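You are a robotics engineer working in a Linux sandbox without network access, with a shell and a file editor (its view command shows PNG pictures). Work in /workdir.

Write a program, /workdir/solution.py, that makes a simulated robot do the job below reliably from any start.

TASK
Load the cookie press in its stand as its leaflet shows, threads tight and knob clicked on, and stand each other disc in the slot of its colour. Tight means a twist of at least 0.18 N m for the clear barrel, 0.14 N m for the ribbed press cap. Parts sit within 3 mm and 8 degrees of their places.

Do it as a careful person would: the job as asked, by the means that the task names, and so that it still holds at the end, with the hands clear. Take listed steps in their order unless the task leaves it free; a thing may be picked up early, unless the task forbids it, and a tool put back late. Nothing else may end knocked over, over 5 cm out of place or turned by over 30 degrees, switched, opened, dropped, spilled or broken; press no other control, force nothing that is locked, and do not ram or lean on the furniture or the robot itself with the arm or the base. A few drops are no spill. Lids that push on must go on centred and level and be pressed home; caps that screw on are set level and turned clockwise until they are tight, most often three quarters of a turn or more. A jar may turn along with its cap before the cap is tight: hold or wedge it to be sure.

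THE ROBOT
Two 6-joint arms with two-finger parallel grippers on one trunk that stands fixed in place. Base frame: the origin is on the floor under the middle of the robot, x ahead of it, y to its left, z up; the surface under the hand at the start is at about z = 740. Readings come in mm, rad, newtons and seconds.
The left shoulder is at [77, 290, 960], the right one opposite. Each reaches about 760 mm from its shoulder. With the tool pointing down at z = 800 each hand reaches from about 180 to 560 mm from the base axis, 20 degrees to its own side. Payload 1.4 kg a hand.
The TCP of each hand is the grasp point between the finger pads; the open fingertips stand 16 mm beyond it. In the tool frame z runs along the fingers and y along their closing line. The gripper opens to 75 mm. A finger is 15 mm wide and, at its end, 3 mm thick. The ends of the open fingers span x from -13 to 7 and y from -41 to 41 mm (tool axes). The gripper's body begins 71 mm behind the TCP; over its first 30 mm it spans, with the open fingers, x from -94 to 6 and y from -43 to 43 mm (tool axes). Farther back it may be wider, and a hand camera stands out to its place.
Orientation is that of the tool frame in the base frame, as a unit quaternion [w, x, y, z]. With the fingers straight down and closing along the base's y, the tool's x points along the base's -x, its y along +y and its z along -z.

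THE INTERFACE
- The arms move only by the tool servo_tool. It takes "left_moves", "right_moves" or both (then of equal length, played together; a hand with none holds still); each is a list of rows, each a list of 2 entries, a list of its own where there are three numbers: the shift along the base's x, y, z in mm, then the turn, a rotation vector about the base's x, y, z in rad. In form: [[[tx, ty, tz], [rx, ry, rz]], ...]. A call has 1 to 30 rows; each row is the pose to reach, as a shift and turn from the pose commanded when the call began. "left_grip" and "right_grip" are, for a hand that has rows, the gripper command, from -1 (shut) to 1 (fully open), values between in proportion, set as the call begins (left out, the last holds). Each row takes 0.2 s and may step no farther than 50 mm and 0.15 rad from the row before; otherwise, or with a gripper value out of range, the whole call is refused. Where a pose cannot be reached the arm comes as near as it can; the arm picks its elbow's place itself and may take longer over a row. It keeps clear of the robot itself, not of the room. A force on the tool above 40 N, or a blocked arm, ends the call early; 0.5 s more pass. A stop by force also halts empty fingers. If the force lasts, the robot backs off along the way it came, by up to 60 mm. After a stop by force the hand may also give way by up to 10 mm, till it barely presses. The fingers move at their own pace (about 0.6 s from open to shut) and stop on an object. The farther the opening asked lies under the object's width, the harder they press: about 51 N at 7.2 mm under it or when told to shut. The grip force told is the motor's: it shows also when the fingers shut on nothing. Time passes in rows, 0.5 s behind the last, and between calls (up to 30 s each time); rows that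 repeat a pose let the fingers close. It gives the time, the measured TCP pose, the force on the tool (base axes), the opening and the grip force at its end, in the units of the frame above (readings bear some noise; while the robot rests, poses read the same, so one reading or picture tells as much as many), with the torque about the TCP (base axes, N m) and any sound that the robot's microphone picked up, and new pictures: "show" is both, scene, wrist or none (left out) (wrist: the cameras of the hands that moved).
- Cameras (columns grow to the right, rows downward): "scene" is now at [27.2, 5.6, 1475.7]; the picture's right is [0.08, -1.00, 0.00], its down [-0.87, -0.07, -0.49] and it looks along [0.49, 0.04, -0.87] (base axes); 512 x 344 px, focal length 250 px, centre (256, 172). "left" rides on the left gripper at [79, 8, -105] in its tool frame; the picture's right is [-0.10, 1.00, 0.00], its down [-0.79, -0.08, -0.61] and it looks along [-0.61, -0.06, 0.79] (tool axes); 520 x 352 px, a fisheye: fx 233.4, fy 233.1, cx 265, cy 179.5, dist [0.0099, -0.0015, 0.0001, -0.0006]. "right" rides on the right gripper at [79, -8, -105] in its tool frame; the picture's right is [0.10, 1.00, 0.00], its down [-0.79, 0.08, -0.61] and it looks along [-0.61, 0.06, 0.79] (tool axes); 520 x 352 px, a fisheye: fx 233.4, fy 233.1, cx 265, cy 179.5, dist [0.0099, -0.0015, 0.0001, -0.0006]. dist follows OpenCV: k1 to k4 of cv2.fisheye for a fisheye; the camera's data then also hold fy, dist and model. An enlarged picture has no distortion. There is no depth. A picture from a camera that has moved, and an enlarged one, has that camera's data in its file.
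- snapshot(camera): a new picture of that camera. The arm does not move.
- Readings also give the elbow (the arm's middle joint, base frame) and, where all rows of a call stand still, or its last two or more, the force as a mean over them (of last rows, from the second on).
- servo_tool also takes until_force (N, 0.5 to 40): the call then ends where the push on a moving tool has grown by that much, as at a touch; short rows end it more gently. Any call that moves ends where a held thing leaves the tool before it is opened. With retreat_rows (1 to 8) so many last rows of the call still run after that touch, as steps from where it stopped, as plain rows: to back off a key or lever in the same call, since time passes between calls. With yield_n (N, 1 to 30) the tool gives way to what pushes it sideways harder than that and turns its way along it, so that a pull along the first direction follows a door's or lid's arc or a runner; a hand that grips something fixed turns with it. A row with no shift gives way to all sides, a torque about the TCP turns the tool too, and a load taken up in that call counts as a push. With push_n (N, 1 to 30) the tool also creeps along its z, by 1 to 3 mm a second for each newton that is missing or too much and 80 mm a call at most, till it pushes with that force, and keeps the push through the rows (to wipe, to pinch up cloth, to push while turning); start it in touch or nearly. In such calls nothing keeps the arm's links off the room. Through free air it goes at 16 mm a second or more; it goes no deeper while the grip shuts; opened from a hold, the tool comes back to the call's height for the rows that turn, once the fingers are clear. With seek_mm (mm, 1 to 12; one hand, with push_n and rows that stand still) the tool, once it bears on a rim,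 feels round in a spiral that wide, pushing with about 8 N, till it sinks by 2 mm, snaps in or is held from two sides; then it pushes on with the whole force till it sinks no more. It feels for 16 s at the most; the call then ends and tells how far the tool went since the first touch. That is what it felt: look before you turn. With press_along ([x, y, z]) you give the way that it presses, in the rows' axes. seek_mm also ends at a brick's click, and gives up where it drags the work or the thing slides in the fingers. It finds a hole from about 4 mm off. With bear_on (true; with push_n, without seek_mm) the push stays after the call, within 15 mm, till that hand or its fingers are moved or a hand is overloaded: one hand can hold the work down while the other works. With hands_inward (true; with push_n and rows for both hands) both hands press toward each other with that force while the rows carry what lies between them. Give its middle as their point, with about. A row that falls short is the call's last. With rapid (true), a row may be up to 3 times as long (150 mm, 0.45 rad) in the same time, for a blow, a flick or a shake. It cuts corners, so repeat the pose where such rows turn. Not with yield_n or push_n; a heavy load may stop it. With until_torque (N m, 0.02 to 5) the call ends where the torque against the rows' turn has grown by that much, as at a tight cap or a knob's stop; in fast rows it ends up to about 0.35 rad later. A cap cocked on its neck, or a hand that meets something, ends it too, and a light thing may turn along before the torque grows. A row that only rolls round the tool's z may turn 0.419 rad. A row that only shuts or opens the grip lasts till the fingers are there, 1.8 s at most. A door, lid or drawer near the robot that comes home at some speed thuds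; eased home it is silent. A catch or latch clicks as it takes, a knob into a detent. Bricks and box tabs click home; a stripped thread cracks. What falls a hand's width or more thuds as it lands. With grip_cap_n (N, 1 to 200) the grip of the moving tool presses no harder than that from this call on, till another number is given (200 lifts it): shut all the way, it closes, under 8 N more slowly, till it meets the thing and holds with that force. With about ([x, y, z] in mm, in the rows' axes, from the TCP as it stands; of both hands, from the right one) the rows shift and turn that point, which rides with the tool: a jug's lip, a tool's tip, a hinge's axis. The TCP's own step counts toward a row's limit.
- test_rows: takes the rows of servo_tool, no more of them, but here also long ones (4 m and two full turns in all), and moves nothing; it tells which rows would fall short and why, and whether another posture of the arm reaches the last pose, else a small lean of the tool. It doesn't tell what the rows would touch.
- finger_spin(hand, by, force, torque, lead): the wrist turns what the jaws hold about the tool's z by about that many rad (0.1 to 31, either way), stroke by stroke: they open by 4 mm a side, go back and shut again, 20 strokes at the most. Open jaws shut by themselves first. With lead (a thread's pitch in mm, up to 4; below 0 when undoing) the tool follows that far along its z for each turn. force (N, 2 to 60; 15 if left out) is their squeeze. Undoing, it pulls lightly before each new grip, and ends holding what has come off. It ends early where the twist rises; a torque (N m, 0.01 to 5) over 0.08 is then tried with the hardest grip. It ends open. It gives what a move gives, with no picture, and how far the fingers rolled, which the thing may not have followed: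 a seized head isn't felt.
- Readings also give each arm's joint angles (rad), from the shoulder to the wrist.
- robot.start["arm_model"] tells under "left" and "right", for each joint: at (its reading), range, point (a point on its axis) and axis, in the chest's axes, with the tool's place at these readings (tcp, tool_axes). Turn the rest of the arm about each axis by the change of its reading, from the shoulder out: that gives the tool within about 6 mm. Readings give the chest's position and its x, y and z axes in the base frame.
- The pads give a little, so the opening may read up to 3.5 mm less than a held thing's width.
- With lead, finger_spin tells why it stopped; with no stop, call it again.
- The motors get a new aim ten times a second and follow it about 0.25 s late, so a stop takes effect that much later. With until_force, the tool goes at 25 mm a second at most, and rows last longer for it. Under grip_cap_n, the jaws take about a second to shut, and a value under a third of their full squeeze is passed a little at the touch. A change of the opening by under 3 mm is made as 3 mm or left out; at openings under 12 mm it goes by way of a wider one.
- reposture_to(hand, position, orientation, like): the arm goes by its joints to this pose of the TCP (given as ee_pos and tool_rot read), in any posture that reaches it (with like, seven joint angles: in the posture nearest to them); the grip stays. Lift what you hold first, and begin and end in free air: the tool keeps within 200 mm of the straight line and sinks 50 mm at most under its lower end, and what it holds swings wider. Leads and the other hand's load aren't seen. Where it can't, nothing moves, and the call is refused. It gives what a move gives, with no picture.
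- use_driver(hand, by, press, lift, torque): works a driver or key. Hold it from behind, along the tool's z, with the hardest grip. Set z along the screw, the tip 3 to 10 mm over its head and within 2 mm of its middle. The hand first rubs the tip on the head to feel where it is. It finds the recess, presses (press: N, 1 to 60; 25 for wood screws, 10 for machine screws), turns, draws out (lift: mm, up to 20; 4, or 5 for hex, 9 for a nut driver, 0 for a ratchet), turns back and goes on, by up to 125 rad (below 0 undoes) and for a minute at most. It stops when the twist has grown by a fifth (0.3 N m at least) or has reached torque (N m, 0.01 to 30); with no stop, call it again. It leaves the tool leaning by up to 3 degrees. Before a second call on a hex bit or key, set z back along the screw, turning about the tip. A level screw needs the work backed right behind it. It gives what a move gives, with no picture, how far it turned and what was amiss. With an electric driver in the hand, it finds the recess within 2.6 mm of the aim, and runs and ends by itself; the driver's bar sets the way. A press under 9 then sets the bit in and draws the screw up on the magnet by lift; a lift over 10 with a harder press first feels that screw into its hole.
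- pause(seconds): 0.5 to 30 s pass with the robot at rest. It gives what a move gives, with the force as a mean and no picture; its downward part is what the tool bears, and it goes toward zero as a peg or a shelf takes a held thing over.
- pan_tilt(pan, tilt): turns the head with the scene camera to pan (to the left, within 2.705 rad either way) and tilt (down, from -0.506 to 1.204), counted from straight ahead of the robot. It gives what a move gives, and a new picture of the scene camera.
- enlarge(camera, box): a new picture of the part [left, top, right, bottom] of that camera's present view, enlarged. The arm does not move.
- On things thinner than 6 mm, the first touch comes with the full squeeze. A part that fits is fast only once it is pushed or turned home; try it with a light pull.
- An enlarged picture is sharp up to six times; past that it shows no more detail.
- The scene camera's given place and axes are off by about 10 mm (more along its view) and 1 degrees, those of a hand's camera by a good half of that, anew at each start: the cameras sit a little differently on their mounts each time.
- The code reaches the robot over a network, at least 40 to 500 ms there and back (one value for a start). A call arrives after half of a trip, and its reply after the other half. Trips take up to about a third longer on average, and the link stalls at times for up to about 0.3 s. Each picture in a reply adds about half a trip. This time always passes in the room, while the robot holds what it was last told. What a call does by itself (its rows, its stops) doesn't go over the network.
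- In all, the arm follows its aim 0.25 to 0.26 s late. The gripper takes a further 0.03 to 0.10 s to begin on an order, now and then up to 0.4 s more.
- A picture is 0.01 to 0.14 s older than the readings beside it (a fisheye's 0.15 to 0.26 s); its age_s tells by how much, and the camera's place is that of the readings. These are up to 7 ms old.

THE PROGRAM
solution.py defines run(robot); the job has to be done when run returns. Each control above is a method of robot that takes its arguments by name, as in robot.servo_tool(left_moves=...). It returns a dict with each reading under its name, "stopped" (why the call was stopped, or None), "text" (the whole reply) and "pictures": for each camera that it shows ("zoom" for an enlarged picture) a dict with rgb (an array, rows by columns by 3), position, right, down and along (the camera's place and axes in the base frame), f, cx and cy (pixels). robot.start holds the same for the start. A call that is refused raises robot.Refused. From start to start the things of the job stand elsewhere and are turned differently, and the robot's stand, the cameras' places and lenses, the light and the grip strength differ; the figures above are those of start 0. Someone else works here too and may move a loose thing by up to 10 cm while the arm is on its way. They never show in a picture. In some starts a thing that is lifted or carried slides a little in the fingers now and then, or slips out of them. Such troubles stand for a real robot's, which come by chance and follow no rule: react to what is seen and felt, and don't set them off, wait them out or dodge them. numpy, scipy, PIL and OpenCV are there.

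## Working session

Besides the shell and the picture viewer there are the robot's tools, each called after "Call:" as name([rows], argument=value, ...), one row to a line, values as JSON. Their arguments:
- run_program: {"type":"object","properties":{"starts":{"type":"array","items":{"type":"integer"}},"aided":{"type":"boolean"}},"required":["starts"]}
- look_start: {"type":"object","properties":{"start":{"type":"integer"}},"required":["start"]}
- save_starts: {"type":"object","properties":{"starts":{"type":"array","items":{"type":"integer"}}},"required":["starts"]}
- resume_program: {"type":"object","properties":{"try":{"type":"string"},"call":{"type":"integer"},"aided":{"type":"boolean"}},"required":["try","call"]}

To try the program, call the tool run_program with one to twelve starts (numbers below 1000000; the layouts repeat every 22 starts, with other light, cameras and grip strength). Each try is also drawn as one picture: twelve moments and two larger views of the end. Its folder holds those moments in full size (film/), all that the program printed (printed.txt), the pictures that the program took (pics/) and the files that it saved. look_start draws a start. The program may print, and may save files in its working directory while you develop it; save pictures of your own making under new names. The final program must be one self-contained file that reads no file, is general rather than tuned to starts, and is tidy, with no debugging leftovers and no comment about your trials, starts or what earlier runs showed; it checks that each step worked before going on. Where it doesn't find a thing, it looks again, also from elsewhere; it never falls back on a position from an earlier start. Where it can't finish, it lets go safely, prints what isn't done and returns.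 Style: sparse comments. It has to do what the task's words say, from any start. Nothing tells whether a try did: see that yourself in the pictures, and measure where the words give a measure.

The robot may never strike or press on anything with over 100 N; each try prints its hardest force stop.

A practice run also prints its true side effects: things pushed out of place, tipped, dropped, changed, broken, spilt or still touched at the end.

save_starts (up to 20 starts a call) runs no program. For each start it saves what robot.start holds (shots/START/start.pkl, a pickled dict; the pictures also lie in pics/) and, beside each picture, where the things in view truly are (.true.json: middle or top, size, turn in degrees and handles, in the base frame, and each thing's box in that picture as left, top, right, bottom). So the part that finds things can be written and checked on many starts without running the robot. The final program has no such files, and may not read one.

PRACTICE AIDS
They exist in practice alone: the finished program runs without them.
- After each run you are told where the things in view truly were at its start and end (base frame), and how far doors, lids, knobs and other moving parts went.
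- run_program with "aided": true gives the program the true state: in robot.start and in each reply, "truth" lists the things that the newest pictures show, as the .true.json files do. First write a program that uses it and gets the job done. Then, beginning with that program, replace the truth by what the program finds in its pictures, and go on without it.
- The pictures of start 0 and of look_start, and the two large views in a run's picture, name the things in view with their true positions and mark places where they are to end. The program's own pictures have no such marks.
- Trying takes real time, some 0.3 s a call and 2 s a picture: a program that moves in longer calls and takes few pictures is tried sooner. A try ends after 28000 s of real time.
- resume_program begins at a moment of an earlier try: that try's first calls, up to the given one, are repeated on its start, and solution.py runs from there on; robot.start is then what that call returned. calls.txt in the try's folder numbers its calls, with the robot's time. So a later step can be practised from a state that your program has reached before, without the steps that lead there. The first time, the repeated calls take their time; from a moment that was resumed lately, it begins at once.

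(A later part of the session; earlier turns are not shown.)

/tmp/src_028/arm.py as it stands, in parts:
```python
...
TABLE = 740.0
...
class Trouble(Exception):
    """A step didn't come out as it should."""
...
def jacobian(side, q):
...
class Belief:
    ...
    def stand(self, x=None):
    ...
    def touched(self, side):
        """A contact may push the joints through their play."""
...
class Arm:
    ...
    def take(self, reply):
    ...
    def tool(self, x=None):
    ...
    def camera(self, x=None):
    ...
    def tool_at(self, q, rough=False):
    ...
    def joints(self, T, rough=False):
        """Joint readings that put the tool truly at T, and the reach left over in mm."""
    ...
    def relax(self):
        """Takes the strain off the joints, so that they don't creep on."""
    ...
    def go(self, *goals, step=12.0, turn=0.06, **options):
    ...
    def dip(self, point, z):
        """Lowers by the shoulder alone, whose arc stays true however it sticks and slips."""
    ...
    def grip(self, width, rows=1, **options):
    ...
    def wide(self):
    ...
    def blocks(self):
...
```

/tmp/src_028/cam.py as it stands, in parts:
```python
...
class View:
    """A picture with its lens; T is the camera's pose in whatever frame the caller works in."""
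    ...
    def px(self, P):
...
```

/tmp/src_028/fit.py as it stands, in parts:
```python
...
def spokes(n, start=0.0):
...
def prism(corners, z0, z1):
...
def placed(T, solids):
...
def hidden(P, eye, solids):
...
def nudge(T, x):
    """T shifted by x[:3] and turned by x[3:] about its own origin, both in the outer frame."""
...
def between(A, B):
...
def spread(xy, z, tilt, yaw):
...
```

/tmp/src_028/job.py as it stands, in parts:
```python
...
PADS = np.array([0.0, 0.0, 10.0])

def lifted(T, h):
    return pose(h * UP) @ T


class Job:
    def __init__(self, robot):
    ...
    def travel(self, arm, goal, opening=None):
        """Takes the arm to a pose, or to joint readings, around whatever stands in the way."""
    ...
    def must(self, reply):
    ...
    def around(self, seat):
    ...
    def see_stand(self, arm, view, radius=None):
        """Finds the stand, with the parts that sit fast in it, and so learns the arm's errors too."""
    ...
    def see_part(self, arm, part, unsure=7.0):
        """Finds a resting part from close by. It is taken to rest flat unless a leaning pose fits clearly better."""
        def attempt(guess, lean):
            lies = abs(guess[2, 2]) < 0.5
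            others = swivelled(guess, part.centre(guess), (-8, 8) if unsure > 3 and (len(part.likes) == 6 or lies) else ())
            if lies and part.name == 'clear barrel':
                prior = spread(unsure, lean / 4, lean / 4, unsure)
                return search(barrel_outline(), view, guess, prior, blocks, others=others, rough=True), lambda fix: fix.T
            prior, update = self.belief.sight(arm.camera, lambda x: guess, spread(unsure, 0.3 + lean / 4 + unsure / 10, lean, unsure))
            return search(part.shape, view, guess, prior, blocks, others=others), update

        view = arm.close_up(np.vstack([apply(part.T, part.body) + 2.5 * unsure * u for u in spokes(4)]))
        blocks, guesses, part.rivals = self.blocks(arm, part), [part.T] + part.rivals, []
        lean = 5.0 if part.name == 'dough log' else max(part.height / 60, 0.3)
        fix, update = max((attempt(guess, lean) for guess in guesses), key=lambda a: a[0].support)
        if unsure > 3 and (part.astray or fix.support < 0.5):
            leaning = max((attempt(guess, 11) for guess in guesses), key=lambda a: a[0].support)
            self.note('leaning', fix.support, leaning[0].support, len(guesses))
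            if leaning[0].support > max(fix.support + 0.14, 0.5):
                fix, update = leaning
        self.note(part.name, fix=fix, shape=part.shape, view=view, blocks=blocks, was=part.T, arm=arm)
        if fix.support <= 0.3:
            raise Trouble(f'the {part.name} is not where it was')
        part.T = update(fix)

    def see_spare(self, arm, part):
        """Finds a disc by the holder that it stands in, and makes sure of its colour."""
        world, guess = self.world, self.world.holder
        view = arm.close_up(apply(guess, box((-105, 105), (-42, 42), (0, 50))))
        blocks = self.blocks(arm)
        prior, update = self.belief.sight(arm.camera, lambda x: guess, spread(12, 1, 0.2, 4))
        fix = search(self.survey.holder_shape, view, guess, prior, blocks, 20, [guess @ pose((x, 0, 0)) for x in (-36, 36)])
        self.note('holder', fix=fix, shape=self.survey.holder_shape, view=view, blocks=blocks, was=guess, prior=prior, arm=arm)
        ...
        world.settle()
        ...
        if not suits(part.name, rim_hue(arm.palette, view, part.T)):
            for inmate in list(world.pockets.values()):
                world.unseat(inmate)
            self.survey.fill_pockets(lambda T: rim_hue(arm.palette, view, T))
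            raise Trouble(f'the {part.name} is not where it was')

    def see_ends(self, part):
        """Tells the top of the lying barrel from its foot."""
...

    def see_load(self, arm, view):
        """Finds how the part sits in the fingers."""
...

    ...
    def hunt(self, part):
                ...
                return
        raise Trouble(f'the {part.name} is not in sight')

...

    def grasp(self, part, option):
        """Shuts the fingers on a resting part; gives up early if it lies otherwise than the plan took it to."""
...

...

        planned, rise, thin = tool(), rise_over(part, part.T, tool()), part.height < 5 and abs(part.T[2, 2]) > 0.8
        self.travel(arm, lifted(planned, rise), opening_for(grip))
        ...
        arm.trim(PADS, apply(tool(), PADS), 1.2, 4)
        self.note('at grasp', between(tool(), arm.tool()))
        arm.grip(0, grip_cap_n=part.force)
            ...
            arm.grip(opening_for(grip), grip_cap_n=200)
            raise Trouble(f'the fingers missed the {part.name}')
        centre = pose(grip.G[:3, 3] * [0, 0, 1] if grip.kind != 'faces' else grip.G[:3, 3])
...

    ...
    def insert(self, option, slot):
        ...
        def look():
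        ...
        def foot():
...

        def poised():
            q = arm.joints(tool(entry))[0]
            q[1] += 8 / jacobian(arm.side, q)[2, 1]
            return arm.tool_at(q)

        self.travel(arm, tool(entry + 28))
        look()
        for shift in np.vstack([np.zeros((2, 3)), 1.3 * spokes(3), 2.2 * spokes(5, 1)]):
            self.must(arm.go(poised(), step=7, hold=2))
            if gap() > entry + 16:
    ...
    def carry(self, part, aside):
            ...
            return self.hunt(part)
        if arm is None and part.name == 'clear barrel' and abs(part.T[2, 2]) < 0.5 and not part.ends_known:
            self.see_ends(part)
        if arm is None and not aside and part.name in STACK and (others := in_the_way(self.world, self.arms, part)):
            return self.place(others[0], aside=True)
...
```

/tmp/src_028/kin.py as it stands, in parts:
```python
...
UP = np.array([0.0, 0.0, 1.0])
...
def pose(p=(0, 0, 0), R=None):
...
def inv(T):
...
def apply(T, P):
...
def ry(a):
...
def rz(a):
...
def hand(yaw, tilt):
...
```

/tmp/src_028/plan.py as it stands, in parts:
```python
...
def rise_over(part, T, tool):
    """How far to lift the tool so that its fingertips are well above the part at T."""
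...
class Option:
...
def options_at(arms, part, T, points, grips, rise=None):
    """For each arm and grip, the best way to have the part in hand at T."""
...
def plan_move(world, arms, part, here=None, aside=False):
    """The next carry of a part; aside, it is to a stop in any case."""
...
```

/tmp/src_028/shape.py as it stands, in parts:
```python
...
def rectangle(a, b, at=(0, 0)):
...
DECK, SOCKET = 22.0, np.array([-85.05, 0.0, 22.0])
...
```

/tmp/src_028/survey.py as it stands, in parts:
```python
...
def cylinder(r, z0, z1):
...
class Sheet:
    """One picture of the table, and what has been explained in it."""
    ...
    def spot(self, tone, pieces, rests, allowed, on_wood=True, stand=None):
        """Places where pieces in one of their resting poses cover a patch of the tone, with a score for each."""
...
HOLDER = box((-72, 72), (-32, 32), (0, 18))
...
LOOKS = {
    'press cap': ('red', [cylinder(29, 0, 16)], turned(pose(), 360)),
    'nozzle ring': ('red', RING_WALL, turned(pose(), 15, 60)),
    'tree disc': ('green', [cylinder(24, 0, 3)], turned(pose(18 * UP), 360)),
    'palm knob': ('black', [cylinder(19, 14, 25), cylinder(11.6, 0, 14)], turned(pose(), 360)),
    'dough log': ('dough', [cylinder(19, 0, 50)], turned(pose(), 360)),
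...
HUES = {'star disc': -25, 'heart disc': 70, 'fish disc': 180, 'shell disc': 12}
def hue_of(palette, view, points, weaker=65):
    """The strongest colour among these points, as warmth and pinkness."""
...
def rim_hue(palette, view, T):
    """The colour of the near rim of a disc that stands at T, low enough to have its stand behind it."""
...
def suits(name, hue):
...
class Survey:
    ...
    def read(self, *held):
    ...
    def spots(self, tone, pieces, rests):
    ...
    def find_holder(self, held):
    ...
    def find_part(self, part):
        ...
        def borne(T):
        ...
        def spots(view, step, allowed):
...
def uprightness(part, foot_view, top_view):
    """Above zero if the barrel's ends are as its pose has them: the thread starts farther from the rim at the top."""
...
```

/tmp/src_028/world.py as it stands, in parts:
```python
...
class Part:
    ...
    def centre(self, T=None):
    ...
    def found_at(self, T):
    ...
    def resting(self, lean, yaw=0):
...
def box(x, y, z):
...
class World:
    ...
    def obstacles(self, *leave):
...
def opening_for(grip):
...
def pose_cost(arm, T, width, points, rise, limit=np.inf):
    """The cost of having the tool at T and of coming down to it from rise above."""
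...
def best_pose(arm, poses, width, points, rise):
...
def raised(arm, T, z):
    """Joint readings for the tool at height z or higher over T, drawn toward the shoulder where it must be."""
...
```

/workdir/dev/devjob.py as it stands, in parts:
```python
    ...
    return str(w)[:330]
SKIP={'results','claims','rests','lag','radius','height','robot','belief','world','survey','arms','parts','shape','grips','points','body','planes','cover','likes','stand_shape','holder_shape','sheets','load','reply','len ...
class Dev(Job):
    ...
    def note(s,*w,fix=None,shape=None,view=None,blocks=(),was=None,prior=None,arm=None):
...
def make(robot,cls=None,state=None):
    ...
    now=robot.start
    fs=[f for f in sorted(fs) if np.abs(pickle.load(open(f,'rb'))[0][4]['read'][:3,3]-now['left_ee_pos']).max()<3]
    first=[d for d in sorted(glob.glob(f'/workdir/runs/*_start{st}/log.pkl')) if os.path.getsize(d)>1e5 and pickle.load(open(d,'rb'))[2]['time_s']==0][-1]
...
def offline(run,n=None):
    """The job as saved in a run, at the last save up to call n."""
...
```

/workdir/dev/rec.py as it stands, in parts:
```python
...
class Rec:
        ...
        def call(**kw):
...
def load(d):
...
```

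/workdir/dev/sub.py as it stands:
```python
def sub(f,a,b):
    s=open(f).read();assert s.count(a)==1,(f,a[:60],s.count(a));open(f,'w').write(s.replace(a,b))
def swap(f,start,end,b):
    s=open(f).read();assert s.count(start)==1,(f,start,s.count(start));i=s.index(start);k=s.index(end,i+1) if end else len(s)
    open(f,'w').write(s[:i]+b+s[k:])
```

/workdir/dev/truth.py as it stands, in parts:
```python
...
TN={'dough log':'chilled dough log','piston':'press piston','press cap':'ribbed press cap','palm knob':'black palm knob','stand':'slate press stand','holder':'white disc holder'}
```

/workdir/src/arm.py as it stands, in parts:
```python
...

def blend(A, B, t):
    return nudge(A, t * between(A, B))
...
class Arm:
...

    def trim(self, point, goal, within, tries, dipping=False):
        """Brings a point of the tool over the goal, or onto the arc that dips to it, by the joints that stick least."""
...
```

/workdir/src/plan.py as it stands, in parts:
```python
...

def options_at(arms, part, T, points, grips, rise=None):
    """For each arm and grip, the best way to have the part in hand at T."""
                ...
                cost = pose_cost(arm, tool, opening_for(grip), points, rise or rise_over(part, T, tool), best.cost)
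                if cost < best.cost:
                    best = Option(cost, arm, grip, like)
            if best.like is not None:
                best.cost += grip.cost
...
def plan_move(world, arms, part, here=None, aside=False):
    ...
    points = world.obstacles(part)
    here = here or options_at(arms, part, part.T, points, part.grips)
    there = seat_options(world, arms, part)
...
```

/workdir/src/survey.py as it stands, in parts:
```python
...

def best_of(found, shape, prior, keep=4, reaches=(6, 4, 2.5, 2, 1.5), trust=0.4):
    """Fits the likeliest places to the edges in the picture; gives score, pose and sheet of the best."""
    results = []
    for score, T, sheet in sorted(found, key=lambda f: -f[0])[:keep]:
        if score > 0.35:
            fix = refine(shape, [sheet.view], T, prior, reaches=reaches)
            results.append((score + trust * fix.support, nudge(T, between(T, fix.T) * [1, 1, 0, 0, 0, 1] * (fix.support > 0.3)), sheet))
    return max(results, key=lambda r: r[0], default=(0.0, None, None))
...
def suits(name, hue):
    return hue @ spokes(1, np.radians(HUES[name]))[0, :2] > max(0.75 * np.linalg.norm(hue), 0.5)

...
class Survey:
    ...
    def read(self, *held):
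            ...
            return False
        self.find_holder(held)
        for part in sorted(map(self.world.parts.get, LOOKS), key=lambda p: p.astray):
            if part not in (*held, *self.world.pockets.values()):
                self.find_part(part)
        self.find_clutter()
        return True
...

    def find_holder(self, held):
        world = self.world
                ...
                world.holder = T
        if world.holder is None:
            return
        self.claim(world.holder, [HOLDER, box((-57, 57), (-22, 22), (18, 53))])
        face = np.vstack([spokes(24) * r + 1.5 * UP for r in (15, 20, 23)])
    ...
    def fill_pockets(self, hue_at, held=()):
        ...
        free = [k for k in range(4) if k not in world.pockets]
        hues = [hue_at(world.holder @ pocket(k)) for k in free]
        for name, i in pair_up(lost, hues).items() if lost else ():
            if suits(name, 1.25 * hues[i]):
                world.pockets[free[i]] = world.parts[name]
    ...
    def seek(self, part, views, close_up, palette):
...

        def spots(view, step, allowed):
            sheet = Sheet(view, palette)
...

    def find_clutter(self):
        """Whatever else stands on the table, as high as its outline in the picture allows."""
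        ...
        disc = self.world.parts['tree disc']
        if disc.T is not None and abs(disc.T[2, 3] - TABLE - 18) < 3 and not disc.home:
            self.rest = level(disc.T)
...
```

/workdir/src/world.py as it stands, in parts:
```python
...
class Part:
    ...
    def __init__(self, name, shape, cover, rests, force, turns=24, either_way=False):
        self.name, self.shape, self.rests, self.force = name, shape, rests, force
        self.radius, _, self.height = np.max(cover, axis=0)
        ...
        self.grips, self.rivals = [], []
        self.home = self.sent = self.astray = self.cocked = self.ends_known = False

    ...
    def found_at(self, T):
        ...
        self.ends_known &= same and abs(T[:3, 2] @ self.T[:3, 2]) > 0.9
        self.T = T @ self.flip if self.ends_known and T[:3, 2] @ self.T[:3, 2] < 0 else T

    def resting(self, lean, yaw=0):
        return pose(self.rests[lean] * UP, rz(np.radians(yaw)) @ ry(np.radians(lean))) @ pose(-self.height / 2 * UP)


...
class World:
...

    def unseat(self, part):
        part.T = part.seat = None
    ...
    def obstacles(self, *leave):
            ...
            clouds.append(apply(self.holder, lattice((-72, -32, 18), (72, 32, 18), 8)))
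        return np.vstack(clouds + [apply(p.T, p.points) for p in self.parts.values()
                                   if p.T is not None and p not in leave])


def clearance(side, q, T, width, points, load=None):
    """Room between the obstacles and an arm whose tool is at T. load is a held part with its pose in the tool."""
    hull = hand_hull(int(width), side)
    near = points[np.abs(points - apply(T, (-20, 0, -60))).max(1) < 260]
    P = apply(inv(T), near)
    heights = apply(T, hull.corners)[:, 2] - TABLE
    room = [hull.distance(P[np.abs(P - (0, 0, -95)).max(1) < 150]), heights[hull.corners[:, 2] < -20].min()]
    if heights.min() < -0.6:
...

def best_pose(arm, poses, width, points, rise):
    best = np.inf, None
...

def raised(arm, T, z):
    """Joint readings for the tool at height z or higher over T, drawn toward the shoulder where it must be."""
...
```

```bash
cd /workdir && . dev/env && python3 - <<'E'
from sub import *
W,S,P,J,A=('src/%s.py'%n for n in('world','survey','plan','job','arm'))
# --- visibility
sub(W,"""        return np.vstack(clouds + [apply(p.T, p.points) for p in self.parts.values()
                                   if p.T is not None and p not in leave])
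""","""        return np.vstack(clouds + [apply(p.T, p.points) for p in self.parts.values()
                                   if p.T is not None and p not in leave])

    def screens(self, part):
        \"\"\"The solids that may hide a part from a hand's camera.\"\"\"
        solids = placed(self.belief.stand(), [prism(rectangle(140, 48), 0, DECK - 2.5)])
        if self.holder is not None:
            solids += placed(self.holder, [prism(rectangle(72, 32), 0, 15.5)])
        return solids + [s for p in self.parts.values() if p.T is not None and p is not part
                         and np.linalg.norm(p.centre() - part.centre()) < 200 for s in placed(p.T, p.cover)]
""")
swap(W,"def best_pose(","def raised(",'''def unseen(arm, tool, part, screens):
    """The share of a resting part that the hand's camera can't see."""
    return hidden(apply(part.T, part.body), (tool @ arm.mount)[:3, 3], screens).mean()


''')
sub(W,"self.home = self.sent = self.astray = self.cocked = self.ends_known = False","self.home = self.sent = self.astray = self.cocked = self.examined = self.ends_known = self.disowned = False")
sub(W,"""        self.T = T @ self.flip if self.ends_known and T[:3, 2] @ self.T[:3, 2] < 0 else T
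""","""        self.T = T @ self.flip if self.ends_known and T[:3, 2] @ self.T[:3, 2] < 0 else T
        self.examined = False
""")
sub(W,"""        return pose(self.rests[lean] * UP, rz(np.radians(yaw)) @ ry(np.radians(lean))) @ pose(-self.height / 2 * UP)
""","""        T = pose(R=rz(np.radians(yaw)) @ ry(np.radians(lean))) @ pose(-self.height / 2 * UP)
        return pose(self.rests.get(lean, -apply(T, self.body)[:, 2].min()) * UP) @ T
""")
sub(P,"def options_at(arms, part, T, points, grips, rise=None):","def options_at(arms, part, T, points, grips, rise=None, screens=()):")
sub(P,"""                if cost < best.cost:
                    best = Option(cost, arm, grip, like)
""","""                if screens and cost < best.cost:
                    cost += 4 * unseen(arm, lifted(tool, rise_over(part, T, tool)), part, screens)**2
                if cost < best.cost:
                    best = Option(cost, arm, grip, like)
""")
sub(P,"here = here or options_at(arms, part, part.T, points, part.grips)","here = here or options_at(arms, part, part.T, points, part.grips, screens=world.screens(part) if world.loose(part) else ())")
sub(W,"    def unseat(self, part):","""    def loose(self, part):
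        return part.seat is None and part not in self.pockets.values()

    def unseat(self, part):""")
sub(J,'''def lifted(T, h):
    return pose(h * UP) @ T


''','')
sub(A,'''def blend(A, B, t):''','''def lifted(T, h):
    return pose(h * UP) @ T


def blend(A, B, t):''')
sub(A,'''    def trim(self, point''','''    def poised(self, T, h):
        """The pose from which the shoulder alone lowers the tool by h, to T."""
        q = self.joints(T)[0]
        q[1] += h / jacobian(self.side, q)[2, 1]
        return self.tool_at(q)

    def trim(self, point''')
sub(J,'''        def poised():
            q = arm.joints(tool(entry))[0]
            q[1] += 8 / jacobian(arm.side, q)[2, 1]
            return arm.tool_at(q)

''','')
sub(J,"arm.go(poised(), step=7","arm.go(arm.poised(tool(entry), 8), step=7")
sub(J,"blocks, guesses, part.rivals = self.blocks(arm, part), [part.T] + part.rivals, []","blocks, guesses, part.rivals = arm.blocks() + self.world.screens(part), [part.T] + part.rivals, []")
swap(J,"    def see_ends(self, part):","    def see_load(",'''    def examine(self, part):
        """Looks at a loose part from where nothing hides it, and tells the top of the lying barrel from its foot."""
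        ends = part.name == 'clear barrel' and abs(part.T[2, 2]) < 0.5 and not part.ends_known
        points, screens, looks = self.world.obstacles(), self.world.screens(part), []
        for arm, yaw, tilt in product(self.arms, range(-120, 121, 10), (-12, 0, 12)):
            R = hand(yaw, tilt)
            sight = R @ ry(0.35) @ arm.mount[:3, 2]
            T = pose(part.centre() - R @ arm.mount[:3, 3] - 215 * sight, R)
            if not ends or abs(sight @ part.T[:3, 2]) < 0.13:
                looks.append((pose_cost(arm, T, 75, points, 10) + 8 * unseen(arm, T, part, screens), arm, T))
        cost, arm, T = min(looks, key=lambda look: look[0])
        if np.isfinite(cost):
            self.travel(arm, T, 75)
            self.see_part(arm, part)
        if np.isfinite(cost) and ends:
            score = uprightness(part, *(arm.close_up(apply(S, cylinder(24, -4, 12))) for S in (part.T, part.T @ part.flip)))
            self.note('ends', score, part.T[:3, 2])
            if score < 0:
                part.T = part.T @ part.flip
        part.examined, part.ends_known = True, part.ends_known or ends

''')
sub(J,"""        if arm is None and part.name == 'clear barrel' and abs(part.T[2, 2]) < 0.5 and not part.ends_known:
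            self.see_ends(part)
""","""        if arm is None and self.world.loose(part) and not part.examined:
            if part.astray or part.name == 'clear barrel' and abs(part.T[2, 2]) < 0.5 and not part.ends_known:
                self.examine(part)
""")
swap(J,"        planned, rise, thin = tool()","        self.note('at grasp'",'''        def look(unsure):
            if unseen(arm, arm.tool(), part, self.world.screens(part)) < 0.6:
                self.see_part(arm, part, unsure)
            elif unsure > 3:
                with suppress(Trouble):
                    self.see_stand(arm, arm.wide())

        planned, rise = tool(), rise_over(part, part.T, tool())
        if self.world.loose(part) and not part.examined and unseen(arm, lifted(planned, rise), part, self.world.screens(part)) > 0.4:
            self.examine(part)
            return False
        self.travel(arm, lifted(planned, rise), opening_for(grip))
        if part.seat is not None:
            self.see_stand(arm, arm.close_up(self.around(part.seat)))
        elif part in self.world.pockets.values():
            self.see_spare(arm, part)
        else:
            look(3.5 if part.examined else 7.0)
        if np.linalg.norm(between(planned, tool()) * [1, 1, 1, 80, 80, 80]) > 16:
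            return False
        thin = part.height < 5 and abs(part.T[2, 2]) > 0.8 and part.seat is None
        if thin and part.T[2, 2]**2 > 0.99 and not self.survey.on_rest(part):
            self.touch_down(arm, tool, apply(inv(grip.G), 1.5 * UP), look)
        else:
            self.must(arm.go(lifted(tool(), rise - 16), step=9, hold=1))
            arm.trim(PADS, apply(tool(), PADS), 2, 3)
            self.must(arm.go(tool(), step=7, hold=2))
            if thin:
                look(1.0)
            for _ in range(4):
                if abs(between(tool(), arm.tool())[2]) > (0.9 if thin else 2):
                    self.must(arm.go(lifted(tool(), 12), hold=1))
                    self.must(arm.go(tool(), step=5, hold=2))
            arm.relax()
            arm.trim(PADS, apply(tool(), PADS), 1.2, 4)
''')
sub(J,'''    def grasp(self, part, option):''','''    def touch_down(self, arm, tool, middle, look):
        """Sets the fingertips down beside a disc that lies flat."""
        for _ in range(4):
            self.must(arm.go(arm.poised(tool(), 10), step=7, hold=2))
            look(1.5)
            arm.trim(middle, apply(tool(), middle), 0.7, 6, dipping=True)
            self.must(arm.dip(middle, apply(tool(), middle)[2] - 3))
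            self.belief.touched(arm.side)
            off = apply(arm.tool(), middle) - apply(tool(), middle)
            self.note('touched', off, arm.reply[arm.side + '_force'])
            if np.linalg.norm(off[:2]) < 2 and off[2] < 1.5:
                return
            self.must(arm.go(lifted(tool(), 24)))

    def grasp(self, part, option):''')
sub(J,"""            raise Trouble(f'the fingers missed the {part.name}')""","""            part.disowned = True
            raise Trouble(f'the fingers missed the {part.name}')""")
# --- pockets
sub(S,"max(0.75 * np.linalg.norm(hue), 0.5)","max(0.75 * np.linalg.norm(hue), 0.4)")
sub(S,"""        self.find_holder(held)
        for part in sorted(map(self.world.parts.get, LOOKS), key=lambda p: p.astray):
            if part not in (*held, *self.world.pockets.values()):
                self.find_part(part)
""","""        self.find_holder()
        parts = [p for p in map(self.world.parts.get, LOOKS) if p not in held]
        self.fill_pockets([p for p in parts if not p.astray], self.hue_at)
        for part in sorted(parts, key=lambda p: p.astray):
            if part not in self.world.pockets.values():
                self.find_part(part)
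        self.fill_pockets([p for p in parts if p.T is None and not p.disowned], self.hue_at)
""")
sub(S,"def find_holder(self, held):","def find_holder(self):")
swap(S,"        if world.holder is None:\n            return\n        self.claim(","        hues = [hue_at(",'''        if world.holder is not None:
            self.claim(world.holder, [HOLDER, box((-57, 57), (-22, 22), (18, 53))])

    def hue_at(self, T):
        face = np.vstack([spokes(24) * r + 1.5 * UP for r in (15, 20, 23)])
        return max((hue_of(self.palette, s.view, apply(T, face[face[:, 0] < -4])) for s in self.sheets[1:]), key=np.linalg.norm)

    def fill_pockets(self, parts, hue_at):
        """Looks for the loose discs among these parts in the holder's free pockets."""
        world = self.world
        lost = [p.name for p in parts if p.name in HUES and world.loose(p) and world.holder is not None]
        free = [k for k in range(4) if k not in world.pockets and lost]
''')
sub(S,"if suits(name, 1.25 * hues[i]):","if suits(name, hues[i]):")
sub(J,"""            for inmate in list(world.pockets.values()):
                world.unseat(inmate)
            self.survey.fill_pockets(lambda T: rim_hue(arm.palette, view, T))
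""","""            inmates = list(world.pockets.values())
            for inmate in inmates:
                world.unseat(inmate)
            self.survey.fill_pockets(inmates, lambda T: rim_hue(arm.palette, view, T))
            part.astray = part.disowned = world.loose(part)
""")
sub(J,"""        raise Trouble(f'the {part.name} is not in sight')""","""        part.disowned = False
        raise Trouble(f'the {part.name} is not in sight')""")
sub(S,"""    def find_clutter(self):""","""    def on_rest(self, part):
        return self.rest is not None and np.linalg.norm(part.centre() - apply(self.rest, 19.5 * UP)) < 14

    def find_clutter(self):""")
sub(S,"if disc.T is not None and abs(disc.T[2, 3] - TABLE - 18) < 3 and not disc.home:","if disc.T is not None and abs(disc.T[2, 3] - TABLE - 18) < 1.5 and disc.seat is None:")
# --- leaning rests
swap(S,"        def spots(view, step, allowed):","    def on_rest(",'''        def spots(view, leans, step, allowed):
            sheet = Sheet(view, palette)
            for claim in self.claims:
                sheet.claim(*claim)
            rests = [pose((TABLE + z) * UP) @ part.resting(lean, yaw) for z in (0, DECK) for lean in leans
                     for yaw in range(0, 360 if lean % 180 else 1 + 59 * (len(part.likes) == 6), step)]
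            rests += usual if part.name == 'tree disc' else []
            return [f for f in sheet.spot(tone, pieces, rests, allowed, False, stand) if borne(f[1])]

        rough, results = [f for view in views for f in spots(view, part.rests, 30, self.on_table) if f[0] > 0.42], []
        askew = range(20, 91 if part.either_way else 170, 20)
        for _ in range(4):
            if rough and max((r[0] for r in results), default=0) < 1.25:
                T = max(rough, key=lambda f: f[0])[1]
                rough = [f for f in rough if np.linalg.norm(part.centre(f[1]) - part.centre(T)) > 45]
                view, near = close_up(apply(T, part.body)), lambda p, m: np.linalg.norm(p - part.centre(T)) < 70 + m
                found = spots(view, part.rests, 15, near)
                for rest in {tuple(f[1][2, 2:].round(1)) for f in found}:
                    alike = [f for f in found if tuple(f[1][2, 2:].round(1)) == rest]
                    results.append(best_of(alike, part.shape, spread(5, 2, 3, 8), 6, FINE, 0.8))
                if max((r[0] for r in results), default=0) < 1.25:
                    score, S, sheet = best_of(spots(view, askew, 24, near), part.shape, spread(5, 3, 10, 10), 12, FINE, 0.8, True)
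                    results.append((score - 0.12, S, sheet))
        score, T, _ = max(results, key=lambda r: r[0], default=(0, None, None))
        part.results = results
        part.found_at(T if score > {'milky': 0.8, 'dough': 0.95}.get(tone, 1.0) else None)
        part.rivals = [S for s, S, _ in results if s > max(score - 0.22, 0.5) and S is not T
                       and np.linalg.norm(part.centre(S) - part.centre(T)) < 45]

''')
sub(S,"""def best_of(found, shape, prior, keep=4, reaches=(6, 4, 2.5, 2, 1.5), trust=0.4):""","""FINE = (6, 4, 2.5, 1.5, 1, 0.6)


def best_of(found, shape, prior, keep=4, reaches=(6, 4, 2.5, 2, 1.5), trust=0.4, leaning=False):""")
sub(S,"nudge(T, between(T, fix.T) * [1, 1, 0, 0, 0, 1] * (fix.support > 0.3)), sheet))","nudge(T, between(T, fix.T) * free * (fix.support > 0.3)), sheet))")
sub(S,"""    results = []
    for score, T, sheet in sorted""","""    results, free = [], np.array([1, 1, leaning, leaning, leaning, 1])
    for score, T, sheet in sorted""")
sub(W,"self.name, self.shape, self.rests, self.force = name, shape, rests, force","self.name, self.shape, self.rests, self.force, self.either_way = name, shape, rests, force, either_way")
E
sed -i "s/SKIP={'results',/SKIP={'either_way','results',/" dev/devjob.py
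cat > dev/t_seek2.py <<'E'
"""Replays the head survey that followed a drop: run, call."""
import sys;sys.path[:0]=['/workdir/src','/workdir/dev']
from devjob import *
from truth import TN
for arg in sys.argv[1:]:
    run,n=arg.split(':');n=int(n)
    j,log=offline(run,n)
    i=max(i for i,l in enumerate(log[:n+1]) if l[0]=='pan_tilt')
    j.survey.pictures=[log[i][2]['pictures']['scene']]+[log[i+a][2]['pictures']['zoom'] for a in (1,2)]
    tr={x['name']:x for x in log[i][2]['truth']};Z=[]
    for k,kw,r,t in log[i+3:]:
        if k!='enlarge' or kw['camera']!='scene': break
        Z.append(r['pictures']['zoom'])
    S=j.survey;W=j.world
    def close_up(points):
        c=points.mean(0);vs=[View(z,S.camera()) for z in Z]
        vs=[v for v in vs if (v.px(c)>40).all() and (v.px(c)<[472,304]).all()]
        return vs[0] if vs else S.sheets[1 if c[1]>0 else 2].view
    S.close_up=close_up
    W.pockets={k:p for k,p in W.pockets.items() if not p.astray}
    t=time.time();S.read();print(arg,'%.0fs'%(time.time()-t))
    for p in W.parts.values():
        x=tr.get(TN.get(p.name,p.name))
        if x and p.astray and hasattr(p,'results'):
            rs=sorted([r for r in p.results if r[1] is not None],key=lambda r:-r[0])[:3]
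            e=None if p.T is None else p.centre()-x['centre']
            print('  ',p.name[:6],'z%d t%d'%(x['centre'][2],x['tilt']),None if e is None else e.round().astype(int),' '.join('%.2f:t%d,z%d'%(r[0],np.degrees(np.arccos(r[1][2,2].clip(-1,1))),p.centre(r[1])[2]) for r in rs),flush=True)
            if p.T is not None:
                t=time.time();m=plan_move(W,j.arms,p)
                print('     plan','%.0fs'%(time.time()-t),m.take and (m.take.arm.side,m.take.grip.kind,m.take.grip.tilt,round(m.take.cost,1),round(m.leave.cost,1),round(m.cost,1),m.spot is not None))
E
grep -h "== save" runs/027_start70/notes.txt | head -3;grep -h "== save heart" runs/027_start73/notes.txt | head -3; grep -h "== save pist" runs/027_start75/notes.txt
```

```text
 18    34 == save nozzle ring
 40    71 == save nozzle ring
 70   126 == save nozzle ring
344   661 == save heart disc
365   694 == save heart disc
401   758 == save heart disc
178   319 == save piston
198   345 == save piston
236   436 == save piston
250   463 == save piston
272   521 == save piston
```

```bash
cd /workdir && . dev/env && python3 dev/t_seek2.py 027_start70:40 027_start73:365 027_start75:198 027_start72:371 027_start69:118 027_start75:361 027_start67:557 2>&1 | tail -40
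```

```text
027_start70:40 4s
   nozzle z762 t28 [ 8  2 -4] 1.47:t27,z758 1.02:t90,z768 0.82:t90,z790
     plan 0s ('left', 'above', 24, np.float64(1.0), np.float64(0.5), np.float64(1.5), False)
027_start73:365 9s
   heart  z752 t154 [ 2 -8 -3] 1.08:t21,z749 1.04:t0,z741 1.02:t90,z764
     plan 7s ('left', 'above', 16, np.float64(8.4), np.float64(2.7), np.float64(22.9), True)
027_start75:198 21s
   piston z752 t103 [-2 -2  0] 1.13:t101,z752 0.96:t103,z752 0.82:t158,z778
     plan 2s ('right', 'side', 66, np.float64(4.1), np.float64(3.0), np.float64(7.1), False)
027_start72:371 12s
   shell  z741 t180 [  2 -12   0] 1.21:t0,z741 0.99:t4,z749 0.95:t90,z786
     plan 1s ('right', 'above', 38, np.float64(5.7), np.float64(5.0), np.float64(10.7), False)
027_start69:118 3s
   shell  z741 t0 [  2 -14   0] 1.25:t0,z741 1.21:t90,z764 1.14:t90,z786
     plan 6s ('left', 'above', 32, np.float64(6.3), np.float64(3.1), np.float64(23.9), True)
027_start75:361 2s
   star d z741 t180 [ 0 -5  0] 1.59:t0,z741 1.56:t90,z764
     plan 7s ('right', 'above', 44, np.float64(4.3), np.float64(3.7), np.float64(24.2), True)
027_start67:557 2s
   shell  z741 t0 [ 8  2  0] 1.56:t0,z741 1.00:t90,z764 0.58:t90,z786
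     plan 3s ('right', 'above', 38, np.float64(8.2), np.float64(3.4), np.float64(29.6), True)
```

```bash
cd /workdir && cp dev/sol_slip.py solution.py
```

```text
(no output)
```

Call:
resume_program(try="027_start67", call=557, aided=true)

```text
start 67: the program crashed; ended at 965 s after 0 calls; force stops 0; side effects: none; picture: runs/029_start67/film.png
truly, at the start (base frame, mm): slate press stand middle [618.0, 102.0, 755.0], turned -101.0 degrees; nozzle ring middle [450.0, -41.0, 750.0], turned -143.0 degrees; tree disc middle [493.0, 98.0, 759.0], turned -77.0 degrees; chilled dough log middle [440.0, -289.0, 765.0], turned -23.0 degrees; press piston middle [525.0, -321.0, 779.0], turned -174.0 degrees; star disc middle [561.0, -223.0, 769.0], turned -3.0 degrees; fish disc middle [559.0, -259.0, 769.0], turned -3.0 degrees; shell disc middle [563.0, -187.0, 769.0], turned -3.0 degrees; clear barrel middle [392.0, 191.0, 764.0], turned -120.0 degrees; ribbed press cap middle [708.0, -199.0, 748.0], turned 1.0 degrees; black palm knob middle [567.0, -389.0, 754.0], turned -61.0 degrees; disc rest middle [493.0, 98.0, 749.0], turned 103.0 degrees; dough coaster middle [475.0, -435.0, 742.0], turned 90.0 degrees; purple lead middle [465.0, 320.0, 742.0]; purple round plug middle [563.0, 294.0, 746.0], turned -90.0 degrees; purple flat plug middle [562.0, 346.0, 745.0], turned -90.0 degrees
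truly, at the end (base frame, mm): slate press stand middle [618.0, 102.0, 755.0], turned -101.0 degrees; nozzle ring middle [634.0, 186.0, 772.0], turned -102.0 degrees; tree disc middle [635.0, 185.0, 770.0], turned -90.0 degrees; chilled dough log middle [634.0, 187.0, 797.0], turned 40.0 degrees; press piston middle [635.0, 186.0, 861.0], turned -114.0 degrees; star disc middle [616.0, 98.0, 772.0], turned -10.0 degrees; heart disc middle [610.0, 63.0, 772.0], turned -11.0 degrees; fish disc middle [605.0, 29.0, 772.0], turned -11.0 degrees; shell disc middle [604.0, -63.0, 741.0], turned -84.0 degrees; clear barrel middle [634.0, 186.0, 819.0], turned 97.0 degrees; ribbed press cap middle [634.0, 186.0, 864.0], turned 22.0 degrees; black palm knob middle [635.0, 186.0, 902.0], turned 20.0 degrees; blue lead middle [465.0, 436.0, 742.0]
Traceback (most recent call last):
  File "solution.py", line 17, in run
    j,resumed=make(robot,Slip);n=int(os.getcwd().split('start')[-1])
              ~~~~^^^^^^^^^^^^
  File "/workdir/dev/devjob.py", line 46, in make
    j=(cls or Dev)(r);j.restore(state or fs[-1])
                                         ~~^^^^
IndexError: list index out of range
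```

Call:
resume_program(try="027_start72", call=371, aided=true)

```text
start 72: the program crashed; ended at 634 s after 0 calls; force stops 0; side effects: none; picture: runs/030_start72/film.png
truly, at the start (base frame, mm): slate press stand middle [448.0, -150.0, 755.0], turned -93.0 degrees; nozzle ring middle [324.0, -14.0, 750.0], turned 34.0 degrees; tree disc middle [350.0, 206.0, 759.0], turned -116.0 degrees; chilled dough log middle [320.0, -195.0, 765.0], turned -165.0 degrees; press piston middle [341.0, -303.0, 779.0], turned -100.0 degrees; star disc middle [581.0, -178.0, 769.0], turned 7.0 degrees; heart disc middle [572.0, -106.0, 769.0], turned 7.0 degrees; fish disc middle [586.0, -214.0, 769.0], turned 7.0 degrees; shell disc middle [577.0, -142.0, 769.0], turned 7.0 degrees; clear barrel middle [472.0, 122.0, 764.0], turned 169.0 degrees; ribbed press cap middle [477.0, -403.0, 748.0], turned -170.0 degrees; black palm knob middle [616.0, -412.0, 754.0], turned 51.0 degrees; disc rest middle [350.0, 206.0, 749.0], turned 64.0 degrees; white disc holder middle [579.0, -160.0, 749.0], turned -83.0 degrees; dough coaster middle [375.0, -435.0, 742.0], turned 90.0 degrees; purple lead middle [365.0, 320.0, 742.0]
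truly, at the end (base frame, mm): slate press stand middle [448.0, -150.0, 755.0], turned -93.0 degrees; nozzle ring middle [453.0, -65.0, 772.0], turned 26.0 degrees; tree disc middle [452.0, -65.0, 770.0], turned -139.0 degrees; chilled dough log middle [452.0, -65.0, 797.0], turned -168.0 degrees; press piston middle [453.0, -65.0, 861.0], turned -74.0 degrees; star disc middle [447.0, -155.0, 772.0], turned -2.0 degrees; heart disc middle [447.0, -190.0, 772.0], turned 177.0 degrees; fish disc middle [445.0, -225.0, 772.0], turned 177.0 degrees; shell disc middle [522.0, -211.0, 741.0], turned 79.0 degrees; clear barrel middle [453.0, -65.0, 819.0], turned 178.0 degrees; ribbed press cap middle [453.0, -65.0, 864.0], turned -131.0 degrees; black palm knob middle [453.0, -65.0, 902.0], turned 92.0 degrees; dough coaster middle [375.0, -435.0, 742.0], turned 90.0 degrees; blue lead middle [365.0, 436.0, 742.0]; purple lead middle [365.0, 320.0, 742.0]; blue flat plug middle [462.0, 462.0, 745.0], turned -90.0 degrees
Traceback (most recent call last):
  File "solution.py", line 17, in run
    j,resumed=make(robot,Slip);n=int(os.getcwd().split('start')[-1])
              ~~~~^^^^^^^^^^^^
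  File "/workdir/dev/devjob.py", line 46, in make
    j=(cls or Dev)(r);j.restore(state or fs[-1])
                                         ~~^^^^
IndexError: list index out of range
```

```bash
cd /workdir && ls runs/027_start67/state_55* runs/027_start72/state_37*; sed -n '555,559p' runs/027_start67/calls.txt; python3 -c "
import pickle;print(pickle.load(open('runs/029_start67/log.pkl','rb'))[2]['time_s'],pickle.load(open('runs/029_start67/log.pkl','rb'))[2]['left_ee_pos'], pickle.load(open('runs/027_start67/state_557_963.0.pkl','rb'))[0][4]['read'][:3,3])"
```

```text
runs/027_start67/state_557_962.6.pkl
runs/027_start72/state_371_628.2.pkl
555 962.7 s enlarge
556 962.9 s enlarge
557 965.1 s enlarge
558 974.5 s servo_tool
559 974.6 s enlargeTraceback (most recent call last):
  File "<string>", line 2, in <module>
    import pickle;print(pickle.load(open('runs/029_start67/log.pkl','rb'))[2]['time_s'],pickle.load(open('runs/029_start67/log.pkl','rb'))[2]['left_ee_pos'], pickle.load(open('runs/027_start67/state_557_963.0.pkl','rb'))[0][4]['read'][:3,3])
                                                                                                                                                                          ~~~~^^^^^^^^^^^^^^^^^^^^^^^^^^^^^^^^^^^^^^^^^^^^^
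FileNotFoundError: [Errno 2] No such file or directory: 'runs/027_start67/state_557_963.0.pkl'
```

```bash
cd /workdir && . dev/env && python3 - <<'E'
from sub import *
sub('dev/devjob.py',"<1.6]","<25]")
sub('dev/devjob.py',"fs=[f for f in sorted(fs) if","fs=[f for f in sorted(fs,key=lambda f:(float(f[:-4].split('_')[-1]),f)) if")
E
```

```text
(no output)
```

Call:
resume_program(try="027_start67", call=557, aided=true)

```text
start 67: the program ran to its end; ended at 1309 s after 215 calls; force stops 0; side effects: none; picture: runs/031_start67/film.png
truly, at the start (base frame, mm): slate press stand middle [618.0, 102.0, 755.0], turned -101.0 degrees; nozzle ring middle [450.0, -41.0, 750.0], turned -143.0 degrees; tree disc middle [493.0, 98.0, 759.0], turned -77.0 degrees; chilled dough log middle [440.0, -289.0, 765.0], turned -23.0 degrees; press piston middle [525.0, -321.0, 779.0], turned -174.0 degrees; star disc middle [561.0, -223.0, 769.0], turned -3.0 degrees; fish disc middle [559.0, -259.0, 769.0], turned -3.0 degrees; shell disc middle [563.0, -187.0, 769.0], turned -3.0 degrees; clear barrel middle [392.0, 191.0, 764.0], turned -120.0 degrees; ribbed press cap middle [708.0, -199.0, 748.0], turned 1.0 degrees; black palm knob middle [567.0, -389.0, 754.0], turned -61.0 degrees; disc rest middle [493.0, 98.0, 749.0], turned 103.0 degrees; dough coaster middle [475.0, -435.0, 742.0], turned 90.0 degrees; purple lead middle [465.0, 320.0, 742.0]; purple round plug middle [563.0, 294.0, 746.0], turned -90.0 degrees; purple flat plug middle [562.0, 346.0, 745.0], turned -90.0 degrees
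truly, at the end (base frame, mm): slate press stand middle [618.0, 102.0, 755.0], turned -101.0 degrees; nozzle ring middle [634.0, 186.0, 772.0], turned -102.0 degrees; chilled dough log middle [634.0, 187.0, 797.0], turned 40.0 degrees; press piston middle [635.0, 186.0, 861.0], turned -114.0 degrees; star disc middle [616.0, 98.0, 772.0], turned -10.0 degrees; shell disc middle [410.0, -69.0, 741.0], turned -150.0 degrees; clear barrel middle [634.0, 186.0, 819.0], turned 97.0 degrees; ribbed press cap middle [634.0, 186.0, 864.0], turned 22.0 degrees; black palm knob middle [635.0, 186.0, 902.0], turned 20.0 degrees; blue lead middle [465.0, 436.0, 742.0]
the fingers missed the shell disc
```

Call:
resume_program(try="027_start72", call=371, aided=true)

```text
start 72: the program ran to its end; ended at 682 s after 31 calls; force stops 0; side effects: none; picture: runs/032_start72/film.png
truly, at the start (base frame, mm): slate press stand middle [448.0, -150.0, 755.0], turned -93.0 degrees; nozzle ring middle [324.0, -14.0, 750.0], turned 34.0 degrees; tree disc middle [350.0, 206.0, 759.0], turned -116.0 degrees; chilled dough log middle [320.0, -195.0, 765.0], turned -165.0 degrees; press piston middle [341.0, -303.0, 779.0], turned -100.0 degrees; star disc middle [581.0, -178.0, 769.0], turned 7.0 degrees; heart disc middle [572.0, -106.0, 769.0], turned 7.0 degrees; fish disc middle [586.0, -214.0, 769.0], turned 7.0 degrees; shell disc middle [577.0, -142.0, 769.0], turned 7.0 degrees; clear barrel middle [472.0, 122.0, 764.0], turned 169.0 degrees; ribbed press cap middle [477.0, -403.0, 748.0], turned -170.0 degrees; black palm knob middle [616.0, -412.0, 754.0], turned 51.0 degrees; disc rest middle [350.0, 206.0, 749.0], turned 64.0 degrees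; white disc holder middle [579.0, -160.0, 749.0], turned -83.0 degrees; dough coaster middle [375.0, -435.0, 742.0], turned 90.0 degrees; purple lead middle [365.0, 320.0, 742.0]
truly, at the end (base frame, mm): slate press stand middle [448.0, -150.0, 755.0], turned -93.0 degrees; nozzle ring middle [453.0, -65.0, 772.0], turned 26.0 degrees; chilled dough log middle [452.0, -65.0, 797.0], turned -168.0 degrees; star disc middle [447.0, -155.0, 772.0], turned -2.0 degrees; heart disc middle [447.0, -190.0, 772.0], turned 177.0 degrees; fish disc middle [445.0, -225.0, 772.0], turned 177.0 degrees; shell disc middle [442.0, -260.0, 772.0], turned -3.0 degrees; clear barrel middle [453.0, -65.0, 819.0], turned 178.0 degrees; ribbed press cap middle [453.0, -65.0, 864.0], turned -131.0 degrees; black palm knob middle [453.0, -65.0, 902.0], turned 92.0 degrees; dough coaster middle [375.0, -435.0, 742.0], turned 90.0 degrees; blue lead middle [365.0, 436.0, 742.0]; purple lead middle [365.0, 320.0, 742.0]; blue flat plug middle [462.0, 462.0, 745.0], turned -90.0 degrees
```

```bash
cd /workdir && for d in runs/031_* runs/032_*; do echo $d; grep -v "stand sup\|== save" $d/notes.txt | cut -c1-150 | head -60; done
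```

```text
runs/031_start67
557   965 restored /workdir/runs/027_start67/state_557_962.6.pkl
557   965 plan shell disc right above 38 8.18 3.40 None [[0.0, 420.0], [0.0, -80.0], [1.0, 740.0]]
559   977 leaning 0.97 0.97 1
559   977 shell disc sup 0.97/72 [-0.6 1.3 0.6|0.3 -0.3 0.1]
561   979 shell disc sup 0.92/70 [-1.2 -0.1 0.1|0.1 0.1 -0.0]
564   982 touched [-0.9, 1.0, -0.7] [-6.7, -2.2, 3.8]
564   982 at grasp [-0.8 0.9 -0.7|0.3 0.2 0.7]
565   985 gripped 46.50 13.10 [0.1 1.5 -0.6|0.4 0.0 0.7]
568   988 held shell disc sup 0.97/63 [-0.2 0.0 -1.6|-0.1 0.2 0.0]
570   991 set down [3.1 0.5 -0.6|0.8 -0.7 0.5]
573   994 plan shell disc right above -38 5.89 8.68 None None
575  1000 leaning 1.00 1.00 1
575  1000 shell disc sup 1.00/96 [0.3 2.4 0.2|0.1 -0.1 0.0]
577  1002 shell disc sup 1.00/96 [-0.1 -0.2 -0.2|-0.0 0.0 -0.0]
579  1005 touched [1.8, 1.8, 2.0] [-2.5, -3.6, 2.3]
582  1008 shell disc sup 1.00/96 [-0.0 0.2 -0.0|0.0 0.0 0.0]
585  1012 touched [0.6, -0.2, 1.7] [-4.1, -3.8, 2.3]
588  1014 shell disc sup 1.00/96 [0.4 -0.0 0.1|0.0 -0.0 0.0]
592  1020 touched [2.1, 1.9, 2.0] [-0.3, -1.1, 4.0]
595  1022 shell disc sup 1.00/96 [0.0 -0.1 0.3|-0.0 0.0 0.0]
596  1025 touched [2.3, 2.2, 1.9] [-2.5, -3.2, 4.3]
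597  1026 at grasp [1.4 3.3 25.9|0.9 -0.3 0.1]
598  1031 gripped 0.00 41.00 [-0.0 2.2 28.9|0.7 0.2 0.0]
599  1032 TROUBLE the fingers missed the shell disc
607  1040 survey {'shell disc': [427, -81, 742, 0]}
609  1051 leaning 0.83 0.84 2
609  1051 shell disc sup 0.83/80 [-1.8 2.4 -0.4|-0.0 0.0 0.0]
609  1051 plan shell disc right above -38 5.98 8.68 None None
611  1057 leaning 1.00 1.00 1
611  1057 shell disc sup 1.00/96 [-2.2 1.4 0.4|0.0 0.0 0.0]
613  1059 shell disc sup 1.00/96 [-0.2 -0.0 0.2|-0.0 0.0 0.0]
615  1062 touched [0.5, 0.3, 1.5] [-0.9, -2.8, 2.7]
615  1062 at grasp [0.5 0.4 1.5|-0.1 0.1 0.3]
616  1064 gripped 45.40 9.40 [0.6 -0.1 1.9|-0.7 -0.2 0.4]
617  1066 TROUBLE stopped in row 3 (right hand): the held thing left the tool; the commanded pose is now the measured one
627  1077 survey {'shell disc': [419, -69, 742, 0]}
629  1087 leaning 0.86 0.85 1
629  1087 shell disc sup 0.86/83 [-1.7 2.6 -0.0|0.0 0.0 0.0]
629  1087 plan shell disc right above -38 5.87 8.68 None None
631  1093 leaning 1.00 1.00 1
631  1093 shell disc sup 1.00/96 [-2.4 1.6 0.4|0.0 0.0 0.0]
633  1095 shell disc sup 1.00/96 [-0.1 -0.0 -0.3|0.0 0.0 -0.0]
637  1100 touched [1.6, 2.7, 1.8] [-3.8, -3.6, 4.8]
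640  1102 shell disc sup 1.00/96 [0.4 -0.2 -0.0|-0.0 -0.0 -0.0]
647  1110 touched [2.9, 2.8, 2.5] [-2.3, -2.8, 4.1]
650  1113 shell disc sup 1.00/96 [-0.1 0.1 0.1|0.0 0.0 0.0]
651  1116 touched [2.2, 2.3, 1.9] [-2.5, -3.5, 4.5]
654  1118 shell disc sup 1.00/96 [-0.1 0.1 0.0|0.0 0.0 0.0]
659  1124 touched [0.1, 0.2, 1.8] [-2.5, -2.3, 4.2]
660  1125 at grasp [0.1 -0.1 25.5|-0.3 -0.0 0.1]
661  1130 gripped 0.00 34.20 [-0.4 -0.5 27.6|-0.1 -0.1 -0.1]
662  1132 TROUBLE the fingers missed the shell disc
671  1141 survey {'shell disc': [419, -69, 742, 0]}
673  1152 leaning 0.89 0.90 2
673  1152 shell disc sup 0.89/85 [-1.5 2.5 -0.1|-0.1 0.1 0.0]
673  1152 plan shell disc right above -38 5.91 8.68 None None
675  1157 leaning 1.00 1.00 1
675  1157 shell disc sup 1.00/96 [-2.4 1.0 0.1|-0.0 0.0 0.0]
677  1159 shell disc sup 1.00/96 [-0.1 0.4 -0.0|0.0 0.0 0.0]
679  1162 touched [-1.5, -0.3, 1.7] [-1.1, -1.5, 2.9]
runs/032_start72
371   634 restored /workdir/runs/027_start72/state_371_628.2.pkl
373   639 leaning 0.79 0.78 1
373   639 shell disc sup 0.79/68 [-2.6 -0.5 -1.2|0.0 0.2 -0.0]
373   639 plan shell disc right above 38 5.74 4.89 None None
378   648 touched [3.0, 0.5, 0.4] [-2.8, -0.7, 3.9]
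383   654 touched [1.0, 0.8, 0.6] [-1.8, -0.9, 3.5]
383   654 at grasp [0.8 0.7 0.5|0.2 -0.7 0.0]
384   656 gripped 46.40 12.30 [1.0 -0.0 0.5|-0.1 -0.8 -0.1]
387   662 slid 0 16 65
387   662 held shell disc sup 0.97/65 [0.2 0.6 2.7|0.1 -0.0 0.1]
389   665 held shell disc sup 0.93/62 [0.0 -0.0 -0.0|-0.1 0.0 -0.0]
394   670 poised [1.0 -0.1 2.6|-0.5 -0.6 -0.1]
395   672 dipped [-2.1 1.4 -6.5|0.1 0.3 -0.1] [-1.7, -0.2, 2.7]
396   673 down [-0.9 1.0 7.4|0.2 0.5 -0.1] [-6.7, 2.3, 7.4] []
397   675 pressed [0.1 -0.3 6.2|-0.2 0.1 0.2] [-5.3, 3.6, 7.8] []
401   679 seated shell disc sup 0.91/52 [-0.4 0.1 -0.7|-0.4 0.0 -0.1]
402   682 DONE
```

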